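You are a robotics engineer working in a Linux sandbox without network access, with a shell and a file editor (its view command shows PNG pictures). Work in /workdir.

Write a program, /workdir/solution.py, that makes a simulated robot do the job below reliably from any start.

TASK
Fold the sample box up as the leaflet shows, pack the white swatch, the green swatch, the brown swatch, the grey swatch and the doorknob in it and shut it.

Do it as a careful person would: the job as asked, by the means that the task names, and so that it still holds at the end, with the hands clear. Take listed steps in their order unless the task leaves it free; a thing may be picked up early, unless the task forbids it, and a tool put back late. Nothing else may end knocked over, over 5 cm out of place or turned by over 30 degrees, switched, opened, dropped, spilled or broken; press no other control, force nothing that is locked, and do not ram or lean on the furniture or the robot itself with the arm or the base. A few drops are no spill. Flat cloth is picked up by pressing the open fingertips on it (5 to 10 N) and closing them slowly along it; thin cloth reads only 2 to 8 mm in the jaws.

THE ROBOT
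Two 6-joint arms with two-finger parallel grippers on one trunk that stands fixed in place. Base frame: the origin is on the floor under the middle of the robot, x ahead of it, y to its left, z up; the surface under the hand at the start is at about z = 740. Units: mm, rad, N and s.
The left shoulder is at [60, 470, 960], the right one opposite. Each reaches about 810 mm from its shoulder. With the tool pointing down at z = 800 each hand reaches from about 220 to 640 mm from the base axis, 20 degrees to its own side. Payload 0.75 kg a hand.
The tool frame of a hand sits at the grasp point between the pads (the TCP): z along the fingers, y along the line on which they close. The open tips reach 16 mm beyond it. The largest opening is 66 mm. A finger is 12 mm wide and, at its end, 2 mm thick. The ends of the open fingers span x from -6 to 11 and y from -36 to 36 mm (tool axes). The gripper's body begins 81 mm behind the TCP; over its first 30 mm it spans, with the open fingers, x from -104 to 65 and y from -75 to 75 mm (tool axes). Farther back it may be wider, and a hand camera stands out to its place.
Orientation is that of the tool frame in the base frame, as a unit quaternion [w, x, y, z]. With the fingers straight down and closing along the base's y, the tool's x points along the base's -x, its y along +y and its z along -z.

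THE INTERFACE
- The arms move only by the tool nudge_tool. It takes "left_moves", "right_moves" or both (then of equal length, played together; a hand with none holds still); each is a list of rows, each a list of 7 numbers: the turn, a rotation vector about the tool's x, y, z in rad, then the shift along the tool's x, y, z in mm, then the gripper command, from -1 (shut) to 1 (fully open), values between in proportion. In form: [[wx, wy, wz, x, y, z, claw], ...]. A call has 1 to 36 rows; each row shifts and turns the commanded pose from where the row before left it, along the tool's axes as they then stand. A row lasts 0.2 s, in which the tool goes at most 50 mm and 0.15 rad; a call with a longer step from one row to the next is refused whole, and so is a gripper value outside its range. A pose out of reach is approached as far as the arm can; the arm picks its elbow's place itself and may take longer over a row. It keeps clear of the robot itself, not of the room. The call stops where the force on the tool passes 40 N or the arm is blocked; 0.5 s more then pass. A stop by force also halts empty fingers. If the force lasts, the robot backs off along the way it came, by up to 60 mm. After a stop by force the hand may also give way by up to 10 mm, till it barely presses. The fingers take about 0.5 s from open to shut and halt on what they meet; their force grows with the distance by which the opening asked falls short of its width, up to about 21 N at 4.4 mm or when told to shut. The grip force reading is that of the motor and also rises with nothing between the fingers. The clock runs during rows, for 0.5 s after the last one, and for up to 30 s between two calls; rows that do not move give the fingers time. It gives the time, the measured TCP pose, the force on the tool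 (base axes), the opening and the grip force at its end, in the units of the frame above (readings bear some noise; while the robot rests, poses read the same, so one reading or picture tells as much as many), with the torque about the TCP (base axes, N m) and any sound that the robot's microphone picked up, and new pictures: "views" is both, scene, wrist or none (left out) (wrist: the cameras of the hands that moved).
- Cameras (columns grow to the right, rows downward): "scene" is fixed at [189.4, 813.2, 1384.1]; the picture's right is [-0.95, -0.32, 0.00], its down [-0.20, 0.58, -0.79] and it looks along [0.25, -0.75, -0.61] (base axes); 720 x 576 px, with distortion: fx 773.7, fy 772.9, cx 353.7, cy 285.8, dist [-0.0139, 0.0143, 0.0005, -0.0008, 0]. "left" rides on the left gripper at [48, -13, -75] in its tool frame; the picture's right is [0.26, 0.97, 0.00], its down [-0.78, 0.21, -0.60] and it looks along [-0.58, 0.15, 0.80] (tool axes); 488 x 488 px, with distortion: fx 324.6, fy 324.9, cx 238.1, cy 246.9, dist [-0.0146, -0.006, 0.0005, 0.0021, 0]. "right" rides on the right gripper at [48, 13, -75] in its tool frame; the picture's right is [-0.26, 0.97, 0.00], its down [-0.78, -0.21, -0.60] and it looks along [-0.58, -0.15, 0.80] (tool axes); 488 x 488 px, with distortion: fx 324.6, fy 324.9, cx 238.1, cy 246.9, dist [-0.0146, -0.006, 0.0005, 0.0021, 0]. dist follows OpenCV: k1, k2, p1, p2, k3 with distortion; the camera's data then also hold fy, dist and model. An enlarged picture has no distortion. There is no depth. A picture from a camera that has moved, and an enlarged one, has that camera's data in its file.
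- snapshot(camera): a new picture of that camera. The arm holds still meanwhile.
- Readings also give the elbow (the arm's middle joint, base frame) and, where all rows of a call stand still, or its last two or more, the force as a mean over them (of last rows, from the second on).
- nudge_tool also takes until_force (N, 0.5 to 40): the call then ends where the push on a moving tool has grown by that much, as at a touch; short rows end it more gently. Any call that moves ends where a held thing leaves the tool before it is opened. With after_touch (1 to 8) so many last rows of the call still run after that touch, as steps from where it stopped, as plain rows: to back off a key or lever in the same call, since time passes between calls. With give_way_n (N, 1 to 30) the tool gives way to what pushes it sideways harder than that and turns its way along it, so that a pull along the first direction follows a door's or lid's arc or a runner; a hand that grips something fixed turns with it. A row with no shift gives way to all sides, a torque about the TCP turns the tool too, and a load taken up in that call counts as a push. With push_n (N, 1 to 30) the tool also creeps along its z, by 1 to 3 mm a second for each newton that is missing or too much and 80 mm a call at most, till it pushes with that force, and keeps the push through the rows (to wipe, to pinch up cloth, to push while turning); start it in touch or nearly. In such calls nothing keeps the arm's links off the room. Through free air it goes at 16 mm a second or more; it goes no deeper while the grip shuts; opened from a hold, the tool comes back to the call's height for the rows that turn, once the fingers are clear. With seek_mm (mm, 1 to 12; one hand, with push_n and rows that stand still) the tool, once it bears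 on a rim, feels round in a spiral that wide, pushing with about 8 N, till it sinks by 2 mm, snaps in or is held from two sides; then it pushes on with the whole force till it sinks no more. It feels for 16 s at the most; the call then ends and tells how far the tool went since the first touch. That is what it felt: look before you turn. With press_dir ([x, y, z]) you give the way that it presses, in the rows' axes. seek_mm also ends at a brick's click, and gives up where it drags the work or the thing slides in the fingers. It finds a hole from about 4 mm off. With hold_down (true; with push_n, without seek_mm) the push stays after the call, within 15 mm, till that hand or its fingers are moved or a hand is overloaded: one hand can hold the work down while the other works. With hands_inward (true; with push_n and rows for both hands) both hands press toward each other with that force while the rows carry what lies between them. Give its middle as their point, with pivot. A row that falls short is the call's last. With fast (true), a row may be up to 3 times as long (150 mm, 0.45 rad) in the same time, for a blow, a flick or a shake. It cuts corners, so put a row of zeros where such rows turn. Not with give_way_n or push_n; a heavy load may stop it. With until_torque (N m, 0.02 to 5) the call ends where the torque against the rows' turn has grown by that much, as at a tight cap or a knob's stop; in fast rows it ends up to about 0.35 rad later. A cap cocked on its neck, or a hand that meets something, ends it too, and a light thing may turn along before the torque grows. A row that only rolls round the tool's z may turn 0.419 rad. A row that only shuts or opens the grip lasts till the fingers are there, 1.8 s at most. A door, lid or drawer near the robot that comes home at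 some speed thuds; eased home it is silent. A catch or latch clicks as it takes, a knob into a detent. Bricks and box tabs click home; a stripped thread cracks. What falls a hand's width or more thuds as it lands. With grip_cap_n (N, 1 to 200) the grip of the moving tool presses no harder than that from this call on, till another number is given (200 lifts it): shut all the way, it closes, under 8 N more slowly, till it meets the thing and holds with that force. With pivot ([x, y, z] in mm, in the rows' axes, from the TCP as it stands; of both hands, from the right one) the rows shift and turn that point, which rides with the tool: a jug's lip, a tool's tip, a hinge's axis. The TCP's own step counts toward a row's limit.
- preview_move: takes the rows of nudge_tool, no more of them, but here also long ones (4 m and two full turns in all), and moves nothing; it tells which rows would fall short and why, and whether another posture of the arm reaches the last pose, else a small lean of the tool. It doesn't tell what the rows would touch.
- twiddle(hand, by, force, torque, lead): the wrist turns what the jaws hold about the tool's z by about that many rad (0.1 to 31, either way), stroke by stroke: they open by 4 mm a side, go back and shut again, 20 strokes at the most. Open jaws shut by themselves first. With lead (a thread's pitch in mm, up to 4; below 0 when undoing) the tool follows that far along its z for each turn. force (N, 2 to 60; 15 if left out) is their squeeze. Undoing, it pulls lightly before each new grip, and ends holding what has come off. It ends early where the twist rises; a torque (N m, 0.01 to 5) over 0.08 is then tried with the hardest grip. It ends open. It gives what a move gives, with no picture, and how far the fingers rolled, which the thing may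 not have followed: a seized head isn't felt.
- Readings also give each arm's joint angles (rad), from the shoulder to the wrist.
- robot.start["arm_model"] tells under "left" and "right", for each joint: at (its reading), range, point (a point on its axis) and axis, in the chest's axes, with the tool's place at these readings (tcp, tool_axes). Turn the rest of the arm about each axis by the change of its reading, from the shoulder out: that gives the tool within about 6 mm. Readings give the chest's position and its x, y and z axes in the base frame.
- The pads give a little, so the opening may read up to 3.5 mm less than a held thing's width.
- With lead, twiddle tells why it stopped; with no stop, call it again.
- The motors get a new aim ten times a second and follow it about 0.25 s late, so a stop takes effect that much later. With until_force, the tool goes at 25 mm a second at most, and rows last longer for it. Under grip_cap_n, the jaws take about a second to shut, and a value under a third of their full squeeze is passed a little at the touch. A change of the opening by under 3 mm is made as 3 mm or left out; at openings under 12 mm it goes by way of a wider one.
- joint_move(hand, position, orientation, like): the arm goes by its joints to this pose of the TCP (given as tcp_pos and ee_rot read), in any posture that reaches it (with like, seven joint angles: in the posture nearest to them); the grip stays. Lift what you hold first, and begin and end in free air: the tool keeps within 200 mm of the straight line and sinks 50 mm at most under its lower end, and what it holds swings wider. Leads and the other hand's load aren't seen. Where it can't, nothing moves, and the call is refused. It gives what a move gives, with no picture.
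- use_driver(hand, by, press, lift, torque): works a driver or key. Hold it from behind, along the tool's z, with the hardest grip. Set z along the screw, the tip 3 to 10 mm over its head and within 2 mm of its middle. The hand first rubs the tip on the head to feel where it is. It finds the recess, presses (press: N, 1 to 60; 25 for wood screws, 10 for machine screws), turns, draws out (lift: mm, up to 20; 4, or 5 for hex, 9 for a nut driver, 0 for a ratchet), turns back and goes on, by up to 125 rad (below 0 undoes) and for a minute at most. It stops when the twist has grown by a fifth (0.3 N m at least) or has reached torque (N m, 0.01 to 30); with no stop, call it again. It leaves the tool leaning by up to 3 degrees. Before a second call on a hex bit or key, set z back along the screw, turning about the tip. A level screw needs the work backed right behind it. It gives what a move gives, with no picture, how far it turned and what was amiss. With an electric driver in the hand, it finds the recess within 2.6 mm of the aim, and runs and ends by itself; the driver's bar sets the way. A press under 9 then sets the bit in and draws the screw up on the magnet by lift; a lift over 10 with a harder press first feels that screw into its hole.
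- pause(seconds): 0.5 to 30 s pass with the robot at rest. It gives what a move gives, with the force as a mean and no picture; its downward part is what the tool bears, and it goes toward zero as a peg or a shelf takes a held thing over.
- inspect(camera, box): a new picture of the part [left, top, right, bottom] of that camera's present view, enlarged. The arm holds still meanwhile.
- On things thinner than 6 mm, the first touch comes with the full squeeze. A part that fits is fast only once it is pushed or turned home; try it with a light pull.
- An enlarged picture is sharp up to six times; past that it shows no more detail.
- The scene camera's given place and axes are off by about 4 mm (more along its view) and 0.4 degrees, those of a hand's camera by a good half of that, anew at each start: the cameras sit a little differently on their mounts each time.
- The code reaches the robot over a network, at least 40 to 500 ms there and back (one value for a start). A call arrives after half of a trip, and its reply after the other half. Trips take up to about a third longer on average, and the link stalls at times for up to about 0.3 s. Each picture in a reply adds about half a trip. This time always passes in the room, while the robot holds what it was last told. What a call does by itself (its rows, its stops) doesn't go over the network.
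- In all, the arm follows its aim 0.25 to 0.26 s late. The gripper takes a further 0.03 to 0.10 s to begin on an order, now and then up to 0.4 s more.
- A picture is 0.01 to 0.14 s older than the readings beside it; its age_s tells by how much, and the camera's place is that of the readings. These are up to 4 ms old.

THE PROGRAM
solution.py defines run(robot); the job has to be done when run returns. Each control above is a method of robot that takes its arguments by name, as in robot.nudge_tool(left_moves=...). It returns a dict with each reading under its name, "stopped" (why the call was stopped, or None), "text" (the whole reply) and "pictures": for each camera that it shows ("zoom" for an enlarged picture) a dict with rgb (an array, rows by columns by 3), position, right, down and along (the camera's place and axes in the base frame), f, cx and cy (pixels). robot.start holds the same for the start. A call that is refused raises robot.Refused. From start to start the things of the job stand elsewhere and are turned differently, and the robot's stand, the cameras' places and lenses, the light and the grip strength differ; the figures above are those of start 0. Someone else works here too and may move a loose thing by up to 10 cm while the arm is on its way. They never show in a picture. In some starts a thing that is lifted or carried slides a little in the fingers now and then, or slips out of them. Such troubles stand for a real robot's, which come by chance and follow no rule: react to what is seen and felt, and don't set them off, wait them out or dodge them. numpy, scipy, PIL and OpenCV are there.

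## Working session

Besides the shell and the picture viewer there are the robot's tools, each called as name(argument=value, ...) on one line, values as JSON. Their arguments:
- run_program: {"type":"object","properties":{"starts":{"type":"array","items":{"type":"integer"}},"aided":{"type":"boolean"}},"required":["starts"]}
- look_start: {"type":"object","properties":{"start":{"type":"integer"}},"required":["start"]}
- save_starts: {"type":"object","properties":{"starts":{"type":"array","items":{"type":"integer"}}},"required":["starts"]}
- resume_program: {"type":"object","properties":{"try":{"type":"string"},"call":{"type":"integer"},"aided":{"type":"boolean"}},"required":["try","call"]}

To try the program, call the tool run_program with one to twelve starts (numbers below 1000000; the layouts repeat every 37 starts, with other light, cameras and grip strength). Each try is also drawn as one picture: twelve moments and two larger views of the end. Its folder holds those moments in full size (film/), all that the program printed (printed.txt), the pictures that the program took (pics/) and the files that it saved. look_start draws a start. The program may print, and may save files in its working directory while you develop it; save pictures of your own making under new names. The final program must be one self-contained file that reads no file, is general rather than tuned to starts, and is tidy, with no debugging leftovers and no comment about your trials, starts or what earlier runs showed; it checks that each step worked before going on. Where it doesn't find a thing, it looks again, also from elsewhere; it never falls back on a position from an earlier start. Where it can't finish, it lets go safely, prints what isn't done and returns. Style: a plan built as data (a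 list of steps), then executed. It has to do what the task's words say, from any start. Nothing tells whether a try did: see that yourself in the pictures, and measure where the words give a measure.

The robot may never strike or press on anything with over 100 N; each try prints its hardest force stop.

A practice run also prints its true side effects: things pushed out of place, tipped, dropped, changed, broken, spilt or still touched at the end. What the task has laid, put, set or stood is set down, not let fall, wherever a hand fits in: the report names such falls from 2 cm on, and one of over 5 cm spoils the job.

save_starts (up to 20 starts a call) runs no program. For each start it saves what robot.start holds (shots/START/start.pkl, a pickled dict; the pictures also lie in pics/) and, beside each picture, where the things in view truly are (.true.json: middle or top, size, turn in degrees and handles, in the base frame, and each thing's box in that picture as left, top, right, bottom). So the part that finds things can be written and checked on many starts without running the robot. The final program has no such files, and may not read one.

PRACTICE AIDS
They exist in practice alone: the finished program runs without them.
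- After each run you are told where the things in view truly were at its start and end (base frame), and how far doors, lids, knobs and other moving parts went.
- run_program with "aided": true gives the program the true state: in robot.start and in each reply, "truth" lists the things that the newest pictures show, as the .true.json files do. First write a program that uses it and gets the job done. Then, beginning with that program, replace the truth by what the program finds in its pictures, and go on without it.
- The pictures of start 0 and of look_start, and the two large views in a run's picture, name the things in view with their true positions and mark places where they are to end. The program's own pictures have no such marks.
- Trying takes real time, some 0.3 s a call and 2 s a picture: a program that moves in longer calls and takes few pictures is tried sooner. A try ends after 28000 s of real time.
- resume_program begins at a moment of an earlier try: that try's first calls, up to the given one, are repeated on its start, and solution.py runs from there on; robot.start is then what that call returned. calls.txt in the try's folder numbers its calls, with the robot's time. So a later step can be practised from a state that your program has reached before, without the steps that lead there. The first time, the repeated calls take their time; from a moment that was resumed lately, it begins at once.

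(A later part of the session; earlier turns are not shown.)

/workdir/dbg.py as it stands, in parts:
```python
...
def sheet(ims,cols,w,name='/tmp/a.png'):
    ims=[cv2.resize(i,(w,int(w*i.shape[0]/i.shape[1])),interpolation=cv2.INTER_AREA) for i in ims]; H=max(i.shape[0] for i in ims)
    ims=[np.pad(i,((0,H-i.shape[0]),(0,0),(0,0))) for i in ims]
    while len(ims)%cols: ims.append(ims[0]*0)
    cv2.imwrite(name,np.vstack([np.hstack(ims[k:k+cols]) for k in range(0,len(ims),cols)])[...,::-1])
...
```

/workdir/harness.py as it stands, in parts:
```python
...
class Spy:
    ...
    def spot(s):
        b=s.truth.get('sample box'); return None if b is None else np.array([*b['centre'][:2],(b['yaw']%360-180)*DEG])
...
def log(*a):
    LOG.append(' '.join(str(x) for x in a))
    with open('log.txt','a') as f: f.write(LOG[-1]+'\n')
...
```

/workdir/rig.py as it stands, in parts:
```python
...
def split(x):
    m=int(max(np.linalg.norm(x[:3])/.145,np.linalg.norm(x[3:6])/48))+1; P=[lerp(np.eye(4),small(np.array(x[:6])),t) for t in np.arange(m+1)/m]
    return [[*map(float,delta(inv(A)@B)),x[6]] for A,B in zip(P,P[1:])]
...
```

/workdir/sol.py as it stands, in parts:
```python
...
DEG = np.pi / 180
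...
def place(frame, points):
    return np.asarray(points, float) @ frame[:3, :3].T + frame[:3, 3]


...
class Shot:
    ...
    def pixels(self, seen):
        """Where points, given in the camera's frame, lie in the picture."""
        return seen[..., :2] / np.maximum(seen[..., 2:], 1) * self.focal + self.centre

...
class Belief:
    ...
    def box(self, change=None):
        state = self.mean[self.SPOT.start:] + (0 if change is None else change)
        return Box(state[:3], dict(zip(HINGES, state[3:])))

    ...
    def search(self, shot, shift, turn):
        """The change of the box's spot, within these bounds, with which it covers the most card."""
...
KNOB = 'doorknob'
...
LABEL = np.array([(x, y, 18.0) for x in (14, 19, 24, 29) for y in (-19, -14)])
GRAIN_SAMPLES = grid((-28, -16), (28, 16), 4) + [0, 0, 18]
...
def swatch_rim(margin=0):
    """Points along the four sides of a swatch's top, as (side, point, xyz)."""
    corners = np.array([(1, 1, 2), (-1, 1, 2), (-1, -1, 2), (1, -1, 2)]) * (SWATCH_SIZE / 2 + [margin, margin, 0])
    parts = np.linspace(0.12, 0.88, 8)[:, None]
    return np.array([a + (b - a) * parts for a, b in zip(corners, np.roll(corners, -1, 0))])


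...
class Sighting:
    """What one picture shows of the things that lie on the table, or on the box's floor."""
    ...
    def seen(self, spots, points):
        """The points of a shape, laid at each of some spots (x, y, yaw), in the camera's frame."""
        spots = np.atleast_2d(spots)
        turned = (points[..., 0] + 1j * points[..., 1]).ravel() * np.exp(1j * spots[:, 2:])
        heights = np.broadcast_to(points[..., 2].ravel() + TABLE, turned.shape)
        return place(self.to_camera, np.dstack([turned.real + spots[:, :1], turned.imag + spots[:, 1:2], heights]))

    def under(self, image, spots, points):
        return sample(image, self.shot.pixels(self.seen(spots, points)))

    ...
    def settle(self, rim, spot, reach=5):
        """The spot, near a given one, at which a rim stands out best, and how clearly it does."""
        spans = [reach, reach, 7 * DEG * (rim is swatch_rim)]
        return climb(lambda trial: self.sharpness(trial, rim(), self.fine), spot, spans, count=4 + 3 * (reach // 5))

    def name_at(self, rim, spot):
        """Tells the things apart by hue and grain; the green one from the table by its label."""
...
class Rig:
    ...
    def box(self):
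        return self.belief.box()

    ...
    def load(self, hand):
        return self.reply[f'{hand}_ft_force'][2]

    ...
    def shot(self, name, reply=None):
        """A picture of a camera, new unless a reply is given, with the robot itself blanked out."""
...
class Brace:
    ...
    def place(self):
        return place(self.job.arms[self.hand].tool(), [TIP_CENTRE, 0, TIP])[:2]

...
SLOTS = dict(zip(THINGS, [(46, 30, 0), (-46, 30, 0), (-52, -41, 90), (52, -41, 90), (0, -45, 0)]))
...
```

```bash
cd /workdir; cat src/g_lid.py src/h_pack.py src/z_plan.py
```

```text
# ---------------------------------------------------------------------------- the lid

SHUT = {'back': 89.5, 'lid': 89.5, 'tuck': 88, 'near wing': 92, 'far wing': 92}


def on_outside(name, folds, distance, off=CARD / 2):
    """The point v + iz of a flap's outer face, this far from its crease, in the box's frame."""
    box = Box(np.zeros(3), folds)
    return complex(*place(inverse(box.frame) @ box.flap(name), [0, distance, -off])[1:])


def in_profile(job, point, pointing, facing):
    """Tips at v + iz, the fingers at an angle from straight down towards +v, closing along u."""
    z = np.array([0, np.sin(pointing * DEG), -np.cos(pointing * DEG)])
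    return job.box.frame @ tips(aim(z, np.cross([facing, 0, 0], z)), [0, point.real, point.imag])


def spanning(job, rear_tip, front_tip, facing, force=0j, slack=0):
    """A waypoint with the two tips at these points v + iz."""
    across, middle, frame = front_tip - rear_tip, (front_tip + rear_tip) / 2, job.box.frame
    axes = aim([0, across.imag, -across.real], [facing, 0, 0])
    return Way(frame @ tips(axes, [0, middle.real, middle.imag]), abs(across) + slack,
               frame[:3, :3] @ [0, force.real, force.imag])


def hold_front(job, hand):
    """Keeps the box down by the top of its front wall, where the lid has room to come over."""
    def path(facing):
        tool = in_profile(job, 88 + 57.5j, -45, facing)
        return [raised(tool, 50), tool]

    option = job.choose([hand], FACING_OPTIONS, path, 0).option
    job.approach(hand, lambda: path(*option)[0], 0)
    job.land(hand, path(*option)[1], 18)
    job.engaged.add(hand)


def raise_back(job, hand):
    """Swings the back wall and the lid up by a wing, so that they stay off the table."""
    name = 'near wing'

    def path(facing, slant):
        frames = []
        for angle in np.linspace(job.box.folds['back'], 92, 9):
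            box = job.box.folded({'back': angle, name: min(job.box.folds[name], 97)})
            wing, lean = box.flap(name), (slant + 0.12 * angle) * DEG
            z = -wing[:3, 1] * np.cos(lean) + wing[:3, 0] * np.sin(lean)
            frames.append(tips(aim(z, np.cross(wing[:3, 2], z) * facing), place(wing, [-235, 24, 0])))
        return [backed(frames[0], 50), *frames]

    options = {(facing, slant): 0.1 * (45 - slant) for facing in FACINGS for slant in (35, 40, 45)}
    hold_front(job, OTHER[hand])
    option = job.choose([hand], options, path, 20).option
    job.approach(hand, lambda: path(*option)[0], 26)
    _, *frames = path(*option)
    pinch(job, hand, frames[0])
    job.foresee({'back': 33, 'lid': 0}, 5)
    job.move(hand, *frames[1:], step=14)
    job.wait(5)
    job.move(hand, *frames[-2:-6:-1], Way(width=26, rows=3), Way(backed(frames[-5], 70), step=25), step=14)
    job.leave(OTHER[hand], 70)
    job.check(hand)
    if job.box.folds['back'] < 20:
        raise Trouble('the back wall has not stayed up')


def push_path(job, facing):
    """Shut fingertips stand the back wall up and bring the lid most of the way over."""
    start = job.box.folds['back'], job.box.folds['lid']
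    keys = [(*start, 140, 75, 25), (*start, 140, 75, 3), (55, 0, 140, 75, 3), (72, 0, 110, 75, 3),
            (90, 0, 100, 70, 3), (90, 15, 100, 65, 3), (90, 30, 100, 60, 3), (90, 46, 100, 52, 3),
            (90, 64, 100, 48, 3)]
    keys = keys[:2] + [(max(back, start[0]), max(lid, start[1]), *rest) for back, lid, *rest in keys[2:]]
    frames = [in_profile(job, on_outside('lid', {'back': back, 'lid': lid}, distance, off), pointing, facing)
              for back, lid, distance, pointing, off in keys]
    behind = moved(frames[0], job.box.frame[:3, 1] * -80)
    return [raised(behind, 120), behind, *frames]


def tuck_path(job, facing):
    """The jaws span the lid's edge, bend the tuck flap under and lead it in behind the front wall."""
    def astride_edge(lid, tuck, reach, force=0j, slack=0):
        folds = {'back': 90, 'lid': lid, 'tuck': tuck}
        return spanning(job, on_outside('lid', folds, 145), on_outside('tuck', folds, reach), facing, force, slack)

    def on_lid(lid, slope):
        rear_tip = on_outside('lid', {'back': 90, 'lid': lid}, 152)
        return spanning(job, rear_tip, rear_tip + 34 * turned(-slope), facing, -4j)

    tuck = job.box.folds['tuck']
    above = astride_edge(np.clip(job.box.folds['lid'], 55, 66), tuck, 30, slack=15)
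    return [replace(above, tool=backed(above.tool, 50)), astride_edge(66, tuck, 30),
            astride_edge(67, 88, 30, -3 - 1j), astride_edge(69, 106, 30, -6 - 1j),
            astride_edge(75, 106, 27, -5 - 3j), astride_edge(81, 101, 20, -5 - 4j), on_lid(84, 15), on_lid(90, 2)]


def shut_lid(job, pusher):
    """Brings the lid over with its wings inside the walls, and tucks its flap in."""
    hand, before = OTHER[pusher], dict(job.box.folds)
    hold_front(job, hand)
    job.engaged.discard(hand)
    facing = job.choose([pusher], FACING_OPTIONS, lambda facing: push_path(job, facing), 0).option[0]
    job.engaged.add(hand)
    job.approach(pusher, lambda: push_path(job, facing)[0], 0)
    _, *frames = push_path(job, facing)
    job.move(pusher, *frames[:2], free=True)
    job.engaged.add(pusher)
    ajar = [{'back': 49, 'lid': 22, 'tuck': before['tuck']}]
    job.foresee({'back': 90, 'lid': 61, 'near wing': 92, 'far wing': 94}, 2.5, ajar)
    job.move(pusher, *frames[2:], step=12)
    job.leave(hand, 8)
    job.move(hand, backed(job.arms[hand].goal(), 70))
    job.belief.loosen(5, 1)
    option = job.choose([hand], FACING_OPTIONS, lambda facing: tuck_path(job, facing), 40).option
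    job.move(hand, raised(job.arms[hand].goal(), 70))
    job.approach(hand, lambda: tuck_path(job, *option)[0].tool, tuck_path(job, *option)[0].width)
    _, first, *ways = tuck_path(job, *option)
    job.move(hand, first, step=8)
    job.engaged.add(hand)
    stop, rearward = in_profile(job, -95 + 42j, 53, facing), -job.box.frame[:3, 1]
    job.move(pusher, backed(job.arms[pusher].goal(), 50), raised(moved(stop, 60 * rearward), 60),
             moved(stop, 25 * rearward), Way(stop, step=6), step=20)
    job.move(hand, *ways, step=6)
    job.press(hand, 10)
    job.foresee(SHUT, 2, [*ajar, {'lid': 74}])
    job.move(pusher, backed(stop, 70))
    job.wait(6)
    job.leave(hand, 80)
    job.engaged.clear()
    job.wait(5)
    job.find_box()
    if min(job.box.folds['back'], job.box.folds['lid']) < 84:
        raise Trouble('the lid is not shut')


# ---------------------------------------------------------------------------- carrying the things

SEARCH_SPOTS = [(x, side * y) for x, y in ((300, 400), (390, 370), (480, 400), (560, 320), (250, 300), (450, 240),
                                            (330, 530), (500, 520), (650, 330), (330, 180), (580, 180))
                for side in (1, -1)]
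TABLE_SPOTS = grid((220, -680), (640, 680), 10)
BLANK_AREA = np.array([(side * u, v, 0) for u, v in ((175, 160), (115, 215), (160, -315), (100, -372))
                       for side in (-1, 1)])
FRONT_AREA = np.array([(-90, 290, 0), (90, 290, 0)])
SLOTS = dict(zip(THINGS, [(46, 30, 0), (-46, 30, 0), (-52, -41, 90), (52, -41, 90), (0, -45, 0)]))
GRIP_WIDTHS = {name: (25, 36) if name == KNOB else (44, 54) for name in THINGS}


def bulk(name, spot, fingers=False):
    """Balls that fill a thing, and if asked for also the room that fingers need beside it."""
    if name == KNOB:
        balls = [(0, 0, 9, KNOB_RADIUS + 18 * fingers)]
    else:
        balls = [(x, y, 9, 9) for x in (-30, -10, 10, 30) for y in (-17, 0, 17)]
        balls += [(0, y, 9, 14) for y in (-36, 36) if fingers]
    balls = np.array(balls, float)
    return np.c_[place(on_table(spot), balls[:, :3]), balls[:, 3]]


def grasp_at(spot, in_box, lean, roll=0, turn=0):
    """The tool's frame round a thing: leaning along it, and for want of reach rolled or turned a little."""
    axes = rot_z(turn * DEG) @ rot_y(lean * DEG) @ rot_x(roll * DEG) @ np.diag([-1, 1, -1])
    height = 3.5 + CARD * in_box + 5 * abs(np.sin(lean * DEG)) + OPEN / 2 * abs(np.sin(roll * DEG))
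    return on_table(spot) @ tips(axes, [0, 0, height])


class Job(Rig):
    """The rig, with what is known of the things and of where the table is bare."""

    def __init__(self, robot):
        super().__init__(robot)
        self.things, self.lost_at = {}, []
        self.bare = np.zeros(len(TABLE_SPOTS), bool)

    def others(self, name, fingers=False):
        balls = [bulk(thing.name, thing.spot, fingers) for thing in self.things.values() if thing.name != name]
        return np.vstack([np.zeros((0, 4)), *balls])

    def notice(self, shot):
        """Takes in what a picture shows of the table and of the things that are not yet located."""
        sighting = Sighting(self.belief, shot)
        self.bare |= sighting.under(sighting.cardness, TABLE_SPOTS, np.zeros((1, 3)))[:, 0] < -0.4
        found = sighting.things()
        if self.box.folds['front'] > 80:
            found.update(Sighting(self.belief, shot, True).things(self.box.spot[:2] - 90, self.box.spot[:2] + 90))
        for name, thing in found.items():
            known = self.things.get(name)
            alone = gap(bulk(name, thing.spot), self.others(name)) > -8
            if alone and (not known or thing.score > known.score and not known.in_box):
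                self.things[name] = thing

    def view_table(self, x, y, distance):
        hand = 'left' if y > self.box.spot[1] else 'right'
        with suppress(Trouble):
            self.notice(self.view(hand, np.array([x, y, TABLE]), distance, 0))

    def locate(self, *names):
        """Looks for things: where they were lost, where the scene camera shows them, then all over."""
        def missing():
            return [name for name in names if name not in self.things]

        while missing() and self.lost_at:
            self.view_table(*self.lost_at.pop(), 340)
        if missing():
            for hand in HANDS:
                self.park(hand)
            for name, hint in Sighting(self.belief, self.shot('scene')).things().items():
                if name in missing():
                    self.view_table(*hint.spot[:2], 300)
        for x, y in [self.box.spot[:2] + [0, side] for side in (40, -40) if self.box.folds['front'] > 80] + SEARCH_SPOTS:
            if missing():
                self.view_table(x, y, 360)
        if missing():
            raise Trouble(f'the {missing()[0]} is nowhere to be seen')

    def confirm(self, hand, name, spot, in_box):
        """Looks from where the hand is whether a thing lies at a spot."""
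        thing = Sighting(self.belief, self.shot(hand), in_box).confirm(name, spot)
        if not thing:
            self.things.pop(name, None)
            self.lost_at = [spot[:2]]
            raise Trouble(f'the {name} is not where it was')
        self.things[name] = thing


def choose_carry(job, name, goals, into_box):
    """The hand, the grasp (turn of the thing's frame, lean, roll, turn) and the goal that are easiest."""
    spot, plans = job.things[name].spot, []
    around = np.vstack([standing_card(job.box), job.others(name)])
    easel = max(EASEL_FOOT, spot[0] + 45)
    spins = np.arange(0, 360, 20) if name == KNOB else (0, 180)
    slants = [(0, 0)] if name == KNOB else itertools.product((0, 10, -10), (0, 15, -15))
    grasps = {(spin, roll, turn): 1.2 * abs(roll) + 0.5 * abs(turn) for roll, turn in slants for spin in spins}
    for hand, lean in itertools.product(HANDS, (0, 10, -10, 20, -20, 30, -30, 38, -38, 45, -45)):
        def pick(spin, roll, turn):
            tool = grasp_at(spot + [0, 0, spin * DEG], False, lean, roll, turn)
            return [backed(tool, 55), tool, raised(tool, 35)]

        def put(*goal):
            tool = grasp_at(goal, into_box, lean)
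            return [raised(tool, 68 if into_box else 35), tool]

        if not plans or 0.15 * abs(lean) < min(plans)[0]:
            with suppress(Trouble):
                first = job.choose([hand], grasps, pick, OPEN, card=around, easel=easel)
                last = job.choose([hand], goals, put, GRIP_WIDTHS[name][1], card=around)
                spin, roll, turn = first.option
                plans.append((first.cost + last.cost + 0.15 * abs(lean), hand, (spin, lean, roll, turn), last.option))
    if not plans:
        raise Trouble(f'there is no way to carry the {name}')
    return min(plans)[1:]


def carry(job, name, hand, grasp, goal, into_box):
    """Picks a thing up, carries it low and sets it down at a spot."""
    spin, lean, roll, turn = grasp
    least, most = GRIP_WIDTHS[name]

    def around():
        return grasp_at(job.things[name].spot + [0, 0, spin * DEG], False, lean, roll, turn)

    def still_held():
        if not least < job.width(hand) < most:
            raise Trouble(f'the {name} is not in the hand')

    job.travel(hand, backed(around(), 125 if job.arms[hand].reaches(backed(around(), 125)) else 55), OPEN)
    job.confirm(hand, name, job.things[name].spot, False)
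    job.move(hand, backed(around(), 55), step=20, free=True)
    job.confirm(hand, name, job.things[name].spot, False)
    tool = around()
    job.lost_at = [job.things.pop(name).spot[:2]]
    job.move(hand, backed(tool, 28), tool, step=12, free=True)
    job.move(hand, Way(width=0, rows=3), hold=3)
    still_held()
    job.carrier, job.carried_from = hand, tool
    along, _, _ = twist(tool, job.arms[hand].tool())[3:]
    rise = job.arms[hand].tool()[2, 3] - tool[2, 3] + OPEN / 2 * abs(np.sin(roll * DEG))
    down = raised(grasp_at(goal, into_box, lean) @ pose(at=[along, 0, 0]), rise + along * np.sin(lean * DEG))
    try:
        job.move(hand, raised(tool, 35), step=12)
        still_held()
        job.travel(hand, raised(down, 68 if into_box else 35))
        still_held()
        job.move(hand, raised(down, 10), step=12, free=True)
        job.move(hand, raised(down, -2), step=4)
        still_held()
    finally:
        job.lost_at.append(job.arms[hand].tool()[:2, 3])
    job.carrier, width = None, job.width(hand) + 9
    job.move(hand, Way(width=width, rows=3))
    job.move(hand, Way(raised(down, 25), step=10), raised(down, 70))
    above = backed(raised(down, 30), 95)
    job.travel(hand, above if job.arms[hand].reaches(above) else raised(down, 70), OPEN)
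    job.confirm(hand, name, np.array(goal), into_box)
    job.lost_at = []


def work_area(job):
    """The outline of the part of the table that the blank and the fingers sweep while it is folded."""
    points = [place(job.box.frame, BLANK_AREA), place(on_table(np.multiply(AT_FRONT, [1, 1, DEG])), FRONT_AREA)]
    points += [place(on_table(np.multiply(station, [1, 1, DEG])), BLANK_AREA) for station in STATIONS]
    return cv2.convexHull(np.vstack(points)[:, :2].astype('f4'))[:, 0]


def apart_from(area, name, spot):
    return -max(inside(area, ball[:2]) + ball[3] for ball in bulk(name, spot))


def parking_spots(job, name):
    """Spots on the bare table beside the work area, with what each costs."""
    area, others, side = work_area(job), job.others(name, True), np.sign(job.things[name].spot[1])
    bare, spots = job.bare | (cdist(TABLE_SPOTS, others[:, :3] * [1, 1, 0]).min(1, initial=99) < 15), {}
    unsure = TABLE_SPOTS[~bare & (TABLE_SPOTS[:, 1] * side > 300)]
    for x, y, _ in grid((270, 340), (570, 620), 15):
        for yaw in (0,) if name == KNOB else np.arange(0, 180, 45) * DEG:
            spot = (x, side * y, yaw)
            if inside(area, spot[:2]) < -20 and apart_from(area, name, spot) > 14:
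                free = gap(bulk(name, spot, True), others)
                if free > 0 and gap(bulk(name, spot), np.c_[unsure + [0, 0, TABLE + 9], 0 * unsure[:, 0]]) > 8:
                    for spin in np.arange(0, 360, 45 if name == KNOB else 180) * DEG:
                        spots[x, side * y, yaw + spin] = 0.02 * abs(x - 400) + 0.03 * y + 0.2 * max(25 - free, 0)
    return dict(sorted(spots.items(), key=lambda entry: entry[1])[:300])


def set_aside(job, name):
    """Carries a thing to a free spot beside the work area."""
    side = np.sign(job.things[name].spot[1])
    for x in (330, 430, 530, None):
        spots = parking_spots(job, name)
        if len(spots) > 100 or x is None:
            break
        job.view_table(x, side * 470, 380)
    carry(job, name, *choose_carry(job, name, spots, False), False)


def make_way(job, name):
    job.locate(*THINGS)
    if apart_from(work_area(job), name, job.things[name].spot) < 6:
        set_aside(job, name)


def places_in_box(job, name):
    """Free spots on the box's floor, with what each costs; the thing's own slot costs least."""
    box, others, spots = job.box, job.others(name), {}
    spare = [(u, v, yaw) for u, v, _ in grid((-78, -60), (78, 60), 12) for yaw in (0, 90)]
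    for u, v, yaw in [SLOTS[name]] + spare:
        spot = np.r_[place(box.frame, [u, v, 0])[:2], box.spot[2] + yaw * DEG]
        reach = np.abs(place(inverse(box.frame), bulk(name, spot)[:, :3]) + [0, 2, 0])[:, :2].max(0)
        if (reach + (KNOB_RADIUS if name == KNOB else 9) < [100, 81]).all() and gap(bulk(name, spot), others) > 2:
            for spin in np.arange(0, 360, 30 if name == KNOB else 180) * DEG:
                spots[(*spot[:2], spot[2] + spin)] = 0 if (u, v, yaw) == SLOTS[name] else 40
    return spots


def pack(job, name):
    """Lays a thing on the box's floor, by way of a nearer spot if one grasp cannot do it."""
    job.locate(name)
    if job.things[name].in_box:
        return
    try:
        plan = choose_carry(job, name, places_in_box(job, name), True)
    except Trouble:
        set_aside(job, name)
        plan = choose_carry(job, name, places_in_box(job, name), True)
    carry(job, name, *plan, True)
    job.check(plan[0])


# ---------------------------------------------------------------------------- getting ready

GAUGING_VIEWS = [((0, 60), 330, 0, 10), ((-100, 90), 230, -90, 0), ((100, 90), 250, 90, 25),
                 ((-30, 130), 200, 0, 25)]


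def gauge(job):
    """Finds the blank, and from pictures of it how far the arms and the cameras are off."""
    belief, shots = job.belief, []

    def take_in(shot):
        if all(shot.name != earlier.name for earlier in shots):
            belief.balance(shot)
        lost = belief.spread(belief.SPOT.start) > 20
        belief.see(shot, search=(160, 50) if lost else (50, 12))
        shots.append(shot)

    belief.forget()
    take_in(job.shot('scene'))
    for hand in HANDS:
        for (u, v), distance, roll, tilt in GAUGING_VIEWS:
            u, v, roll = (u, v, roll) if hand == 'left' else (u, -110 - v, -roll)
            take_in(job.view(hand, place(job.box.frame, [u, v, 0]), distance, roll, tilt))
        job.park(hand)
    belief.forget()
    for hand in HANDS:
        belief.see_fingertips(hand, [shot for shot in shots if shot.name == hand])
    fitting = [shot.name for shot in shots if belief.see(shot)]
    if any(fitting.count(hand) < len(GAUGING_VIEWS) - 1 for hand in HANDS):
        raise Trouble('the pictures of the blank do not agree')
    belief.gauged = True


# ---------------------------------------------------------------------------- the plan

# Stations (x, y, yaw in degrees) to which the box is slid, so that each fold is within easy reach.
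AT_NEAR_SIDE, AT_FAR_SIDE, AT_BACK, AT_FRONT = (420, 80, 0), (395, 70, 10), (400, -13, 0), (390, 55, 0)
AT_NEAR_WING, AT_FAR_WING = (437, 40, 0), (405, 40, 0)
STATIONS = (AT_NEAR_SIDE, AT_FAR_SIDE, AT_BACK, AT_FRONT, AT_NEAR_WING, AT_FAR_WING)
ON_LID, ON_FRONT = [(0, -200), (0, -240), (-40, -200)], [(0, 170), (0, 115), (-40, 170)]
ATTEMPTS = 5

Step = namedtuple('Step', 'title action arguments station done', defaults=((), None, None))

PLAN = [
    Step('find the blank and gauge the arms', gauge),
    *[Step(f'see that the {name} is out of the way', make_way, (name,)) for name in THINGS],
    Step('raise the first side wall', first_side),
    Step('raise the near side wall', crease_flap, ('near side', 74), AT_NEAR_SIDE, creased),
    Step('raise the far side wall', crease_flap, ('far side', 74), AT_FAR_SIDE, creased),
    Step('turn in the far front ear', turn_ear, ('far front ear', 'left', 132, ON_LID), AT_FAR_SIDE),
    Step('turn in the near front ear', turn_ear, ('near front ear', 'left', 132, ON_LID), AT_FAR_SIDE),
    Step('turn in the far back ear', turn_ear, ('far back ear', 'right', 155, ON_FRONT), AT_BACK),
    Step('turn in the near back ear', turn_ear, ('near back ear', 'right', 155, ON_FRONT), AT_BACK),
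    Step('prise up the inner wall', prise_top, ('left',), AT_BACK),
    Step('crease the top of the front wall', crease_flap, ('top', 54), AT_FRONT, creased),
    Step('raise the front wall and lock it over the ears', lock_front, ('left',), AT_FRONT, front_locked),
    Step('fold in the far wing', crease_flap, ('far wing', 92), AT_FAR_WING, creased),
    Step('fold in the near wing', crease_flap, ('near wing', 92), AT_NEAR_WING, creased),
    Step('fold in the tuck flap', crease_flap, ('tuck', 59), AT_NEAR_WING, creased),
    Step('raise the back wall and the lid', raise_back, ('right',), AT_BACK),
    *[Step(f'pack the {name}', pack, (name,), AT_BACK) for name in THINGS],
    Step('shut the lid', shut_lid, ('right',), AT_BACK),
]


def carry_out(job, step):
    """Does a step, and tells whether it worked; after trouble it lets go, looks again and repeats it."""
    for attempt in range(ATTEMPTS):
        try:
            if attempt and job.belief.gauged:
                job.find_box()
            if step.done and step.done(job, *step.arguments):
                return True
            if step.station:
                bring_box(job, step.station)
            step.action(job, *step.arguments)
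            return True
        except (Trouble, job.robot.Refused) as trouble:
            print(f'Trying to {step.title}: {trouble}.')
            with suppress(Trouble, job.robot.Refused):
                job.let_go()
    return False


def run(robot):
    job = Job(robot)
    left_over = list(itertools.dropwhile(lambda step: carry_out(job, step), PLAN))
    for hand in HANDS:
        with suppress(Trouble, robot.Refused):
            job.park(hand)
    if left_over:
        print('Not done:', '; '.join(step.title for step in left_over))
    else:
        print('The box is folded, packed and shut.')
```

```bash
cd /workdir; cat harness.py dev.sh dbg.py ed.py lg.sh st.sh
```

```text
"""dev hooks round sol.py: logging against truth, recording, resume"""
import sol,pickle,copy,time,os,glob,sys,traceback
from sol import *
np.set_printoptions(precision=1,suppress=True,linewidth=200)
TRUE={'right side':'near side','left side':'far side','right front ear':'near front ear','left front ear':'far front ear','right back ear':'near back ear','left back ear':'far back ear','front wall':'front','wall top':'top','inner wall':'inner','back wall':'back','lid':'lid','right lid wing':'near wing','left lid wing':'far wing','lid flap':'tuck'}
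SH={'near side':'nS','far side':'fS','near front ear':'nFE','far front ear':'fFE','near back ear':'nBE','far back ear':'fBE','front':'F','top':'T','inner':'I','back':'B','lid':'L','near wing':'nW','far wing':'fW','tuck':'LF'}
class Spy:
    def __init__(s,robot): s.robot,s.start,s.Refused,s.truth,s.fresh,s.calls,s.clock=robot,robot.start,robot.Refused,{},{},0,robot.start['clock']; s.note(robot.start)
    def note(s,r):
        s.fresh={t['name']:t for t in r.get('truth',[])}; s.truth.update(s.fresh); s.last=r; s.clock=r.get('clock',s.clock)
        if r.get('stopped'): log('   ! stop:',r['stopped'][:110])
        for l in r['text'].split('\n'):
            if l.startswith('heard'): log('   !',l[:90])
    def __getattr__(s,n):
        def call(**k):
            try: r=getattr(s.robot,n)(**k)
            except s.Refused as e: log('   ! refused',e); raise
            s.calls+=1; s.note(r); return r
        return call
    def spot(s):
        b=s.truth.get('sample box'); return None if b is None else np.array([*b['centre'][:2],(b['yaw']%360-180)*DEG])
    def folds(s,fresh=True):
        T=s.fresh if fresh else s.truth; return {n:T['sample box '+k]['now'] for k,n in TRUE.items() if 'sample box '+k in T}
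    def brief(s,fresh=True):
        b=s.spot(); return '' if b is None else 'box(%.0f,%.0f,%.0f,t%s) '%(b[0],b[1],b[2]/DEG,s.truth['sample box']['tilt'])+' '.join('%s=%.0f'%(SH[n],a) for n,a in s.folds(fresh).items() if abs(a)>1.5)
    def thing(s,n):
        t=s.truth.get(n); return '' if t is None else '%s(%.0f,%.0f,%.0f y%s t%s)%s'%(n[:5],*t['centre'],t.get('yaw'),t.get('tilt'),'' if n in s.fresh else '?')
LOG=[]; SPY=[None]; REC=[]
def log(*a):
    LOG.append(' '.join(str(x) for x in a))
    with open('log.txt','a') as f: f.write(LOG[-1]+'\n')
def lean_shot(sh):
    c=copy.copy(sh); c.rgb=cv2.imencode('.png',np.clip(sh.rgb+.5,0,255).astype('u1'))[1]; c.redness=cv2.imencode('.png',np.isnan(sh.redness).astype('u1'))[1]; return c
def fat_shot(c):
    sh=copy.copy(c); rgb,m=(c.rgb,c.redness) if c.rgb.ndim==3 else (cv2.imdecode(c.rgb,1),cv2.imdecode(c.redness,0)>0)
    sh.rgb=rgb.astype('f4'); soft=cv2.GaussianBlur(sh.rgb,(0,0),.8); sh.redness=(soft[...,0]-soft[...,1])/(soft.sum(-1)+20); sh.redness[m]=np.nan; return sh
def relink(B):
    for h,a in B.arms.items(): a.error=B.mean[B.SLOT[h]]
    return B
def record(kind,belief,shot,extra=None):
    os.makedirs('rec',exist_ok=True); spy=SPY[0]
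    pickle.dump(dict(kind=kind,belief=belief,shot=lean_shot(shot),truth=dict(spy.truth),fresh=list(spy.fresh),extra=extra,call=spy.calls),open('rec/%03d.pkl'%len(REC),'wb')); REC.append(kind); return len(REC)-1
def where(depth=2):
    f=sys._getframe(depth); out=[]
    while f and len(out)<2:
        if f.f_code.co_filename.endswith('sol.py'): out.append('%s:%d'%(f.f_code.co_name,f.f_lineno))
        f=f.f_back
    return '<'.join(out)
see0,fit0,move0,wait0,choose0,things0,confirm0,init0,carry_out0,cc0=Belief.see,Belief.fit,Rig.move,Rig.wait,Rig.choose,Sighting.things,Sighting.confirm,Sighting.__init__,sol.carry_out,sol.choose_carry; FITS=[]
def fit(s,*a): FITS.append(fit0(s,*a)); return FITS[-1]
def see(s,shot,guesses=(),search=None):
    spy=SPY[0]
    if spy is None: return see0(s,shot,guesses,search)
    k=record('see',s,shot,(guesses,search)); FITS.clear(); ok=see0(s,shot,guesses,search); f=max(FITS,key=lambda f:f.cover); b=s.box(); t=spy.spot()
    bad=' '.join('%s %.0f/%.0f~%.0f'%(SH[n],b.folds[n],a,s.spread(s.FOLD[n])) for n,a in spy.folds().items() if abs(a-b.folds[n])>2.5)
    if t is None: bad='belief(%s) '%(b.spot*[1,1,1/DEG]).round()+' '.join('%s=%.0f'%(SH[n],a) for n,a in b.folds.items() if abs(a)>2)
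    log('    see#%d %s %s n%d w%d%s'%(k,shot.name[0],{True:'ok',False:'NO',None:'none'}[ok],f.matched,f.wrong,' GUESS' if f.guess.any() else ''),'' if t is None else (b.spot-t)*[1,1,1/DEG],bad); return ok
LASTB=['']; FINE=open('/workdir/fine.txt').read().split()
def status(s,hand):
    spy=SPY[0]; a=s.arms[hand]; F=inverse(s.box.frame); tip=place(F@a.tool(),[TIP_CENTRE,0,TIP]); err=tip-place(F@a.goal(),[TIP_CENTRE,0,TIP]); b=spy.brief(); show=b!=LASTB[0]; LASTB[0]=b
    return '%s c%d tip%s e%s w%.1f f%s %s %s'%(hand[0],spy.calls,tip.round(),err.round(),s.width(hand),np.round(s.reply[hand+'_ft_force']),b if show else '',spy.thing(CUR[0]) if CUR[0] in THINGS else '')
def move(s,hand,*ways,**k):
    if SPY[0] is None: return move0(s,hand,*ways,**k)
    if sys._getframe(1).f_code.co_name in FINE and len(ways)>1:
        for w in ways: move0(s,hand,w,**{**k,'hold':0}); log('     .',status(s,hand),status(s,OTHER[hand]).split(' f[')[0])
        return
    try: move0(s,hand,*ways,**k)
    finally: log('  ',where(),status(s,hand))
def wait(s,t):
    wait0(s,t)
    if SPY[0]: b=SPY[0].brief(); log('   wait',t,'c%d'%SPY[0].calls,'w%.1f %.1f'%(s.width('left'),s.width('right')),b if b!=LASTB[0] else ''); LASTB[0]=b
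def choose(s,*a,**k):
    c=choose0(s,*a,**k)
    if SPY[0] and 'choose_carry' not in where(): log('   choice',where(),c.hand[0],tuple(x if isinstance(x,str) else round(float(x)) for x in c.option),'c%.0f'%c.cost)
    return c
def choose_carry(job,name,goals,into):
    r=cc0(job,name,goals,into)
    if SPY[0]: log('   carry',name,r[0],tuple(int(x) for x in r[1]),(np.array(r[2])*[1,1,1/DEG]).round())
    return r
def init(s,belief,shot,in_box=False): init0(s,belief,shot,in_box); s.belief=belief
def told(t):
    tr=SPY[0].truth.get(t.name); d=t.spot[:2] if tr is None else t.spot[:2]-tr['centre'][:2]
    return '%s%s s%.2f d%s%s'%(t.name[:5],'(box)' if t.in_box else '',t.score,d.round(1),'' if tr is None or t.name==KNOB else ' y%.0f'%wrap(t.spot[2]/DEG-tr['yaw'],180))
def things(s,*a):
    r=things0(s,*a)
    if SPY[0]: log('    things#%d %s'%(record('things',s.belief,s.shot,(s.in_box,a)),s.shot.name[0]),'; '.join(map(told,r.values())))
    return r
def confirm(s,name,spot):
    r=confirm0(s,name,spot)
    if SPY[0]: log('    confirm#%d %s'%(record('confirm',s.belief,s.shot,(s.in_box,name,spot)),s.shot.name[0]),told(r) if r else 'NOT '+name+' %s'%spot[:2].round()+SPY[0].thing(name))
    return r
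CUR=['']; STOP=[99]; BASE=[0]; LIMIT=[99]; TROUBLES=[]
def carry_out(job,step):
    spy=SPY[0]; i=[x.title for x in PLAN].index(step.title); CUR[0]=step.arguments[0] if step.arguments else ''
    os.makedirs('state',exist_ok=True); r,rep=job.robot,job.reply; job.robot=None; job.reply={k:v for k,v in rep.items() if k!='pictures'}
    pickle.dump(dict(job=job,i=i,calls=spy.calls,truth=spy.truth),open('state/%02d_%.1f_%.1f.pkl'%(i,spy.clock,rep['left_tcp_pos'][0]),'wb')); job.robot,job.reply=r,rep
    if i>=STOP[0]: raise SystemExit
    log('== %d %s t%.0f c%d'%(i,step.title,spy.clock,spy.calls),spy.brief(False))
    return carry_out0(job,step)
def say(*a):
    e=sys.exc_info()[1]; msg=' '.join(map(str,a)); log('!!!',msg,'<'.join('%s:%d'%(f.name,f.lineno) for f in traceback.extract_tb(e.__traceback__)[::-1] if f.filename.endswith('sol.py')) if e else '', 'c%d'%SPY[0].calls); print(msg[:150])
    TROUBLES.append(msg)
    if len(TROUBLES)>LIMIT[0]: raise SystemExit
Belief.see,Belief.fit,Rig.move,Rig.wait,Rig.choose,Sighting.things,Sighting.confirm,Sighting.__init__,sol.carry_out,sol.choose_carry,sol.print=see,fit,move,wait,choose,things,confirm,init,carry_out,choose_carry,say
def go(robot,stop=99,limit=99):
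    """the whole plan, or from the step whose saved state matches robot.start"""
    spy=SPY[0]=Spy(robot); STOP[0]=stop; LIMIT[0]=limit; t0=time.time(); open('sol_used.py','w').write(open('/workdir/sol.py').read())
    try:
        if spy.clock<1: sol.run(spy)
        else:
            def miss(f): _,t,x=map(float,os.path.basename(f)[:-4].split('_')); return abs(t-spy.clock)/10+abs(x-robot.start['left_tcp_pos'][0])
            f=min(sorted(glob.glob('/workdir/runs/*/state/*.pkl')),key=miss); log('resuming',f,miss(f)); d=pickle.load(open(f,'rb'))
            job=d['job']; relink(job.belief); job.robot=spy; spy.calls=d['calls']; spy.truth={**d['truth'],**spy.truth}
            Job.__init__=lambda s,r:s.__dict__.update(job.__dict__); sol.PLAN=PLAN[d['i']:]; sol.run(spy)
    except SystemExit: pass
    except Exception: log(traceback.format_exc()); print(traceback.format_exc()[-200:])
    log('== end t%.0f c%d real %.0f'%(spy.clock,spy.calls,time.time()-t0),spy.brief(False),*[spy.thing(n) for n in THINGS])
# usage: dev.sh stop limit
python3 build.py && cat > solution.py <<F
import sys; sys.path.insert(0,'/workdir')
from harness import go
def run(robot): go(robot,${1:-99},${2:-99})
F
from sol import *
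import json,pickle,glob
np.set_printoptions(precision=1,suppress=True,linewidth=200)
def overlay(B,shot,change=None,gain=1):
    change=np.zeros(9+len(HINGES)) if change is None else change
    cam,box=B.camera(shot)@from_twist(change),B.box(change[6:])
    mask,pts,nrm,own,tol=outline_of(box,shot,cam)
    im=np.clip(shot.rgb*gain,0,255).astype('u1').copy()
    c=np.nan_to_num(np.clip(B.cardness(shot),-1.5,1.5)); im2=np.dstack([128+c*80,128-c*80,128+0*c]).astype('u1').copy()
    for p in shot.pixels(pts):
        if np.isfinite(p).all() and abs(p).max()<5000:
            for I in (im,im2): cv2.circle(I,tuple(np.round(p).astype(int)),1,(255,255,255) if I is im2 else (255,0,255),-1)
    return im,im2
def sheet(ims,cols,w,name='/tmp/a.png'):
    ims=[cv2.resize(i,(w,int(w*i.shape[0]/i.shape[1])),interpolation=cv2.INTER_AREA) for i in ims]; H=max(i.shape[0] for i in ims)
    ims=[np.pad(i,((0,H-i.shape[0]),(0,0),(0,0))) for i in ims]
    while len(ims)%cols: ims.append(ims[0]*0)
    cv2.imwrite(name,np.vstack([np.hstack(ims[k:k+cols]) for k in range(0,len(ims),cols)])[...,::-1])
def start(s):
    st=pickle.load(open(f'shots/{s}/start.pkl','rb')); tr={}
    for f in glob.glob(f'shots/{s}/pics/*.true.json'):
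        j=json.load(open(f)); j=j if isinstance(j,list) else j.get('things',j)
        for t in j: tr[t['name']]=t
    return st,tr
from harness import fat_shot
from harness import relink
def load(run,k):
    d=pickle.load(open(glob.glob(f'runs/{run}*/rec/%03d.pkl'%k)[0],'rb')); d["shot"]=fat_shot(d["shot"]); relink(d["belief"]); return d
def refit(d):
    B=d['belief']; ok=B.see(d['shot'],*d['extra']) if d['kind']=='see' else None; return ok
def show(run,ks,cols=6,w=330,both=True):
    out=[]
    for k in ks:
        d=load(run,k); ok=refit(d); a,b=overlay(d['belief'],d['shot']); cv2.putText(a,f'{k} {ok}',(5,25),0,.9,(255,255,0),2); out+=[a,b] if both else [a]
    sheet(out,cols,w)
def sub(f,a,b,n=1):
    f='/workdir/src/'+f; s=open(f).read(); assert a in s,(f,a); open(f,'w').write(s.replace(a,b,n))
def cut(f,a,b,new):
    f='/workdir/src/'+f; s=open(f).read(); i=s.index(a); j=s.index(b,i) if b else len(s); open(f,'w').write(s[:i]+new+s[j:])
# lg.sh run_start step [maxlines]
awk -v s="$2" '/^== /{p=($2==s)} p' runs/$1*/log.txt | sed 's/\. / /g; s/\.\]/]/g; s/  */ /g; s/\[ /[/g' | head -${3:-400} | cut -c1-${4:-210}
# st.sh run step from_pattern maxlines : compact step log
bash lg.sh $1 $2 2000 400 | awk -v f="$3" '$0~f{p=1} p' | grep -v "choice\|press:978" | sed -E 's/<(roll_front|carry_out):[0-9]+//; s/ [nf]BE=[0-9]+//g; s/,t0\)/)/; s/the commanded pose is now the measured one//; s/stopped in //' | head -${4:-60} | cut -c1-170
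```

```bash
cd /workdir; for s in 112 116 122 118 114 117 119; do echo "--- $s"; bash lg.sh 074_start$s 22 200 200 | grep -E "confirm#|!!!|carry " | head -8; done
```

```text
--- 112
 carry brown swatch left (0, -20, 0, 0) [348 -53 270]
 confirm#134 l brown s0.23 d[9.3 -5.5] y-1
 confirm#135 l brown s0.25 d[9.4 -5.1] y-1
 confirm#136 l NOT brown swatch [348 -53]brown(344,-54,752 y91.0 t0)
!!! Trying to pack the brown swatch: the brown swatch is not where it was confirm:1993<carry:2065<pack:2136<carry_out:2216 c720
!!! Trying to pack the brown swatch: the brown swatch is nowhere to be seen locate:1985<pack:2128<carry_out:2216 c780
--- 116
 carry brown swatch left (0, -10, 0, 0) [348 -54 269]
 confirm#116 l brown s0.16 d[4.6 -5.8] y-1
 confirm#117 l NOT brown swatch [466 398]brown(524,398,749 y180.0 t0)
!!! Trying to pack the brown swatch: the brown swatch is not where it was confirm:1993<carry:2040<pack:2136<carry_out:2216 c629
 carry brown swatch left (0, -20, 0, 0) [350 -54 270]
 confirm#123 l brown s0.16 d[4.7 -6.3] y-0
 confirm#124 l brown s0.19 d[5.7 -6 ] y-0
 confirm#125 l NOT brown swatch [350 -54]brown(347,-50,752 y90.0 t0)
--- 122
 carry brown swatch left (0, -10, 0, 0) [349 -57 270]
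 confirm#118 l brown s0.17 d[-4.7 -0.8] y0
 confirm#119 l brown s0.20 d[-4.8 -1.3] y-1
 confirm#120 l NOT brown swatch [349 -57]brown(356,-56,752 y90.0 t0)
!!! Trying to pack the brown swatch: the brown swatch is not where it was confirm:1993<carry:2065<pack:2136<carry_out:2216 c654
!!! Trying to pack the brown swatch: the brown swatch is nowhere to be seen locate:1985<pack:2128<carry_out:2216 c714
--- 118
 carry brown swatch left (180, -20, 0, 0) [350 -54 270]
 confirm#123 l brown s0.13 d[1 -2.9] y-0
 confirm#124 l NOT brown swatch [603 369]brown(548,349,749 y-61.0 t0)
!!! Trying to pack the brown swatch: the brown swatch is not where it was confirm:1993<carry:2040<pack:2136<carry_out:2216 c666
 carry brown swatch left (0, -20, 0, 0) [350 -54 270]
 confirm#133 l brown s0.20 d[0.4 -2.1] y0
 confirm#134 l brown s0.24 d[0.1 -1.1] y0
 confirm#135 l brown(box) s0.10 d[0.7 -2.8] y-0
--- 114
 carry brown swatch left (0, -20, 0, 0) [348 -57 270]
 confirm#123 l brown s0.16 d[6.1 -1.2] y0
 confirm#124 l brown s0.20 d[6.4 -0.3] y0
 confirm#125 l brown(box) s0.08 d[8 -0.6] y0
--- 117
 carry brown swatch left (0, -20, 0, 0) [349 -56 269]
 confirm#146 l brown s0.16 d[-1.1 -1.3] y-0
 confirm#147 l brown s0.17 d[-1.4 -0.9] y1
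 confirm#148 l brown(box) s0.13 d[-0.3 -5.8] y-0
--- 119
 carry brown swatch left (0, -20, 0, 0) [350 -54 270]
 confirm#126 l brown s0.23 d[1.9 -4.8] y-0
 confirm#127 l brown s0.25 d[1.7 -4.9] y-1
 confirm#128 l brown(box) s0.15 d[-3.5 -3 ] y0
```

```bash
cd /workdir; cat > c5.py <<'E'
from dbg import *
import sol
ims=[]
for run,k in (('074_start112',136),('074_start116',125),('074_start122',120),('074_start118',135),('074_start114',125),('074_start117',148)):
    d=load(run,k); B=d['belief']; sh=d['shot']; in_box,name,spot=d['extra']
    S=Sighting(B,sh,in_box); sp,sc=S.settle(swatch_rim,spot,10)
    top=np.vstack([swatch_rim(m) for m in (-5,-12,-19)]); hues=S.under(S.cardness,sp,top)
    print(run,(sp-spot)*[1,1,57],round(sc,3),S.name_at(swatch_rim,sp),np.nanmedian(hues),np.isnan(hues).mean())
    im=np.clip(sh.rgb,0,255).astype('u1').copy()
    for p in sh.pixels(S.seen(sp,swatch_rim()))[0]: cv2.circle(im,tuple(p.round().astype(int)),2,(255,0,255),-1)
    ims.append(im)
sheet(ims,3,420)
E
python3 c5.py
```

```text
074_start112 [ 0.3 -8.  -0.2] 0.116 white swatch 0.9344434221989886 0.0
074_start116 [-1.1 -5.   0.5] 0.126 grey swatch 0.5117801551270933 0.0
074_start122 [ 1.3 -0.5 -0.1] 0.172 grey swatch 0.8078079170708847 0.0
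074_start118 [ 0.1 -0.5 -0.1] 0.096 brown swatch 1.531200595533929 0.0
074_start114 [ 0.3 -1.3  0.2] 0.079 brown swatch 1.9407037368826396 0.0
074_start117 [ 1.6 -8.  -0.7] 0.126 brown swatch 1.2699506544202257 0.0
```

View /tmp/a.png

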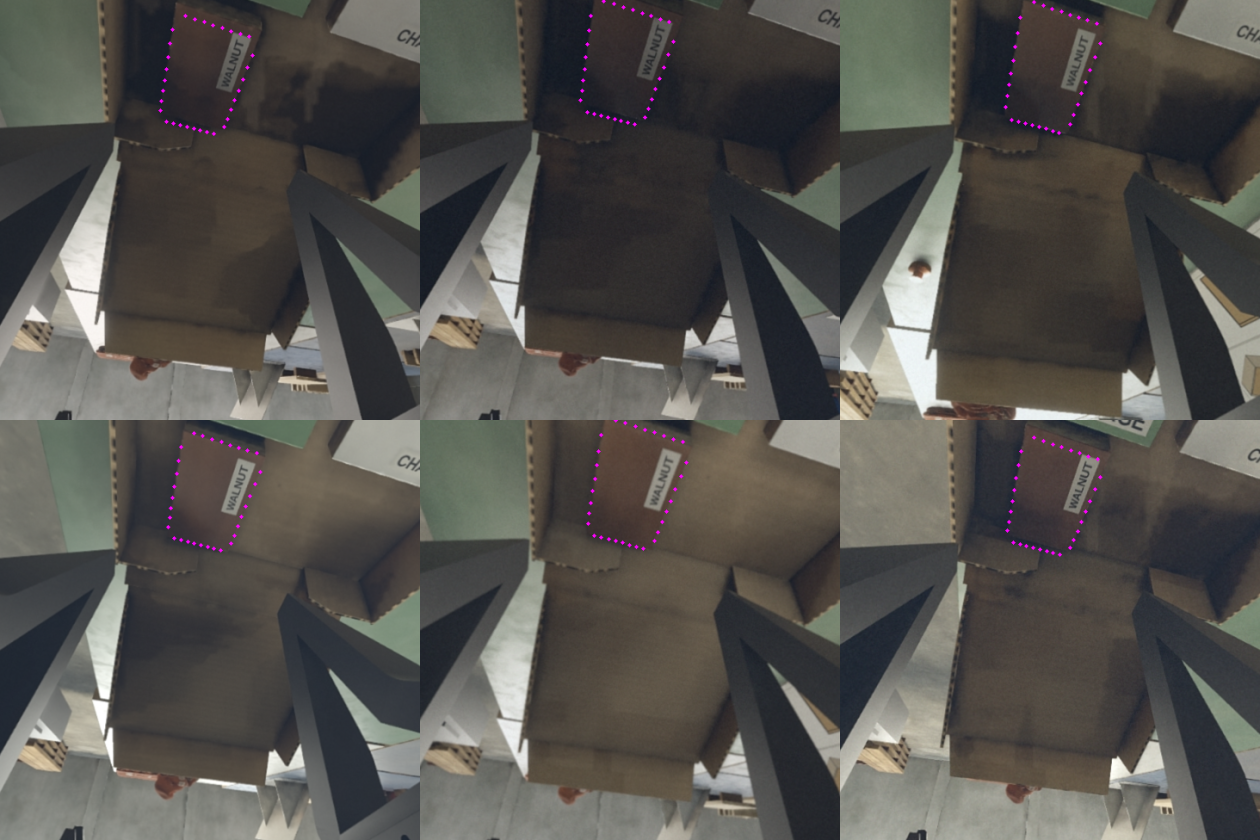

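```bash
cd /workdir; cat > c5.py <<'E'
from dbg import *
import sol,re
def feats(S,sp):
    top=np.vstack([swatch_rim(m) for m in (-5,-12,-19)]); hues=S.under(S.cardness,sp,top)
    light=S.shot.rgb.sum(2); t=np.nanmedian(S.under(light,sp,top))
    lab=max(np.nanmedian(S.under(light,sp,LABEL*[s,s,1])) for s in (-1,1))
    rgb=np.nanmedian(S.under(S.shot.rgb,sp,top)[0],0); blk=np.percentile(S.shot.rgb.reshape(-1,3),0.5,0)
    l=np.log(S.under(S.shot.rgb,sp,GRAIN_SAMPLES).sum(2)+8); g=np.nanmedian(np.abs(np.diff(l,2)))
    return 'hue %.2f lab/top %.2f grain %.3f rgb %s blk %s'%(np.nanmedian(hues),lab/t,g,rgb.round(),blk.round())
for f in sorted(glob.glob('runs/074*/log.txt')):
    run=f.split('/')[1]
    for l in open(f):
        m=re.search(r'confirm#(\d+)',l)
        if not m: continue
        d=load(run,int(m.group(1))); in_box,name,spot=d['extra']
        if not in_box or name==KNOB: continue
        S=Sighting(d['belief'],d['shot'],True); sp,sc=S.settle(swatch_rim,spot,10)
        print(run[-3:],name[:5],'%.3f'%sc,feats(S,sp))
        if name.startswith('green'):
            b=d['belief'].box(); u,v,yaw=SLOTS['brown swatch']; e=np.r_[place(b.frame,[u,v,0])[:2],b.spot[2]+yaw*DEG]
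            sp,sc=S.settle(swatch_rim,e,10); print(run[-3:],'EMPTY','%.3f'%sc,feats(S,sp))
E
python3 c5.py | sort -k2,2 | sed 's/\. / /g; s/  */ /g'
```

```text
112 EMPTY 0.023 hue 0.71 lab/top 1.06 grain 0.033 rgb [70 62 56.] blk [34 36 41.]
114 EMPTY 0.014 hue 0.85 lab/top 1.13 grain 0.041 rgb [99 89 73.] blk [35 38 45.]
116 EMPTY 0.025 hue 0.32 lab/top 1.32 grain 0.057 rgb [43 41 43.] blk [29 31 37.]
117 EMPTY 0.027 hue 0.85 lab/top 1.29 grain 0.067 rgb [67 61 56.] blk [36 39 44.]
118 EMPTY 0.016 hue 0.74 lab/top 1.08 grain 0.029 rgb [90 81 69.] blk [32 37 44.]
119 EMPTY 0.016 hue 0.71 lab/top 1.21 grain 0.036 rgb [74 66 60.] blk [37 41 46.]
122 EMPTY 0.027 hue 0.62 lab/top 1.41 grain 0.063 rgb [57 53 48.] blk [30 34 38.]
112 brown 0.116 hue 0.93 lab/top 2.11 grain 0.035 rgb [50 42 44.] blk [25 30 38.]
114 brown 0.079 hue 1.94 lab/top 2.14 grain 0.041 rgb [84 64 56.] blk [32 36 42.]
116 brown 0.126 hue 0.51 lab/top 1.95 grain 0.061 rgb [46 41 44.] blk [21 26 35.]
117 brown 0.126 hue 1.27 lab/top 2.08 grain 0.058 rgb [69 57 58.] blk [31 38 48.]
118 brown 0.096 hue 1.53 lab/top 1.95 grain 0.022 rgb [86 72 67.] blk [32 39 49.]
119 brown 0.154 hue 1.53 lab/top 1.13 grain 0.031 rgb [63 53 51.] blk [25 30 38.]
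122 brown 0.172 hue 0.81 lab/top 2.04 grain 0.055 rgb [62 53 49.] blk [23 29 37.]
112 green 0.227 hue -1.66 lab/top 1.47 grain 0.021 rgb [79 94 77.] blk [34 36 41.]
114 green 0.197 hue -1.74 lab/top 1.37 grain 0.022 rgb [103 122 98.] blk [35 38 45.]
116 green 0.202 hue -1.79 lab/top 1.40 grain 0.033 rgb [64 76 64.] blk [29 31 37.]
117 green 0.206 hue -1.58 lab/top 1.43 grain 0.032 rgb [ 91 109 86.] blk [36 39 44.]
118 green 0.191 hue -1.74 lab/top 1.35 grain 0.015 rgb [ 86 104 84.] blk [32 37 44.]
119 green 0.199 hue -1.80 lab/top 1.31 grain 0.020 rgb [ 88 106 87.] blk [37 41 46.]
122 green 0.207 hue -1.84 lab/top 1.36 grain 0.031 rgb [ 85 103 80.] blk [30 34 38.]
114 grey 0.175 hue -0.12 lab/top 1.50 grain 0.214 rgb [98 96 95.] blk [36 38 44.]
117 grey 0.178 hue -0.04 lab/top 1.16 grain 0.233 rgb [66 66 66.] blk [27 32 41.]
118 grey 0.187 hue 0.10 lab/top 1.46 grain 0.281 rgb [78 80 79.] blk [29 33 41.]
119 grey 0.216 hue -0.12 lab/top 1.31 grain 0.333 rgb [87 86 83.] blk [32 37 45.]
112 white 0.251 hue -0.12 lab/top 1.03 grain 0.013 rgb [176 172 162.] blk [34 36 43.]
114 white 0.251 hue -0.27 lab/top 1.04 grain 0.018 rgb [161 159 150.] blk [34 37 44.]
116 white 0.251 hue -0.20 lab/top 1.05 grain 0.023 rgb [125 123 117.] blk [28 32 41.]
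117 white 0.251 hue -0.07 lab/top 1.06 grain 0.027 rgb [140 138 128.] blk [29 34 43.]
118 white 0.251 hue -0.28 lab/top 1.04 grain 0.013 rgb [154 155 146.] blk [33 39 47.]
119 white 0.251 hue -0.34 lab/top 1.04 grain 0.014 rgb [147 148 142.] blk [30 34 43.]
122 white 0.251 hue -0.28 lab/top 1.04 grain 0.025 rgb [148 148 136.] blk [27 31 39.]
```

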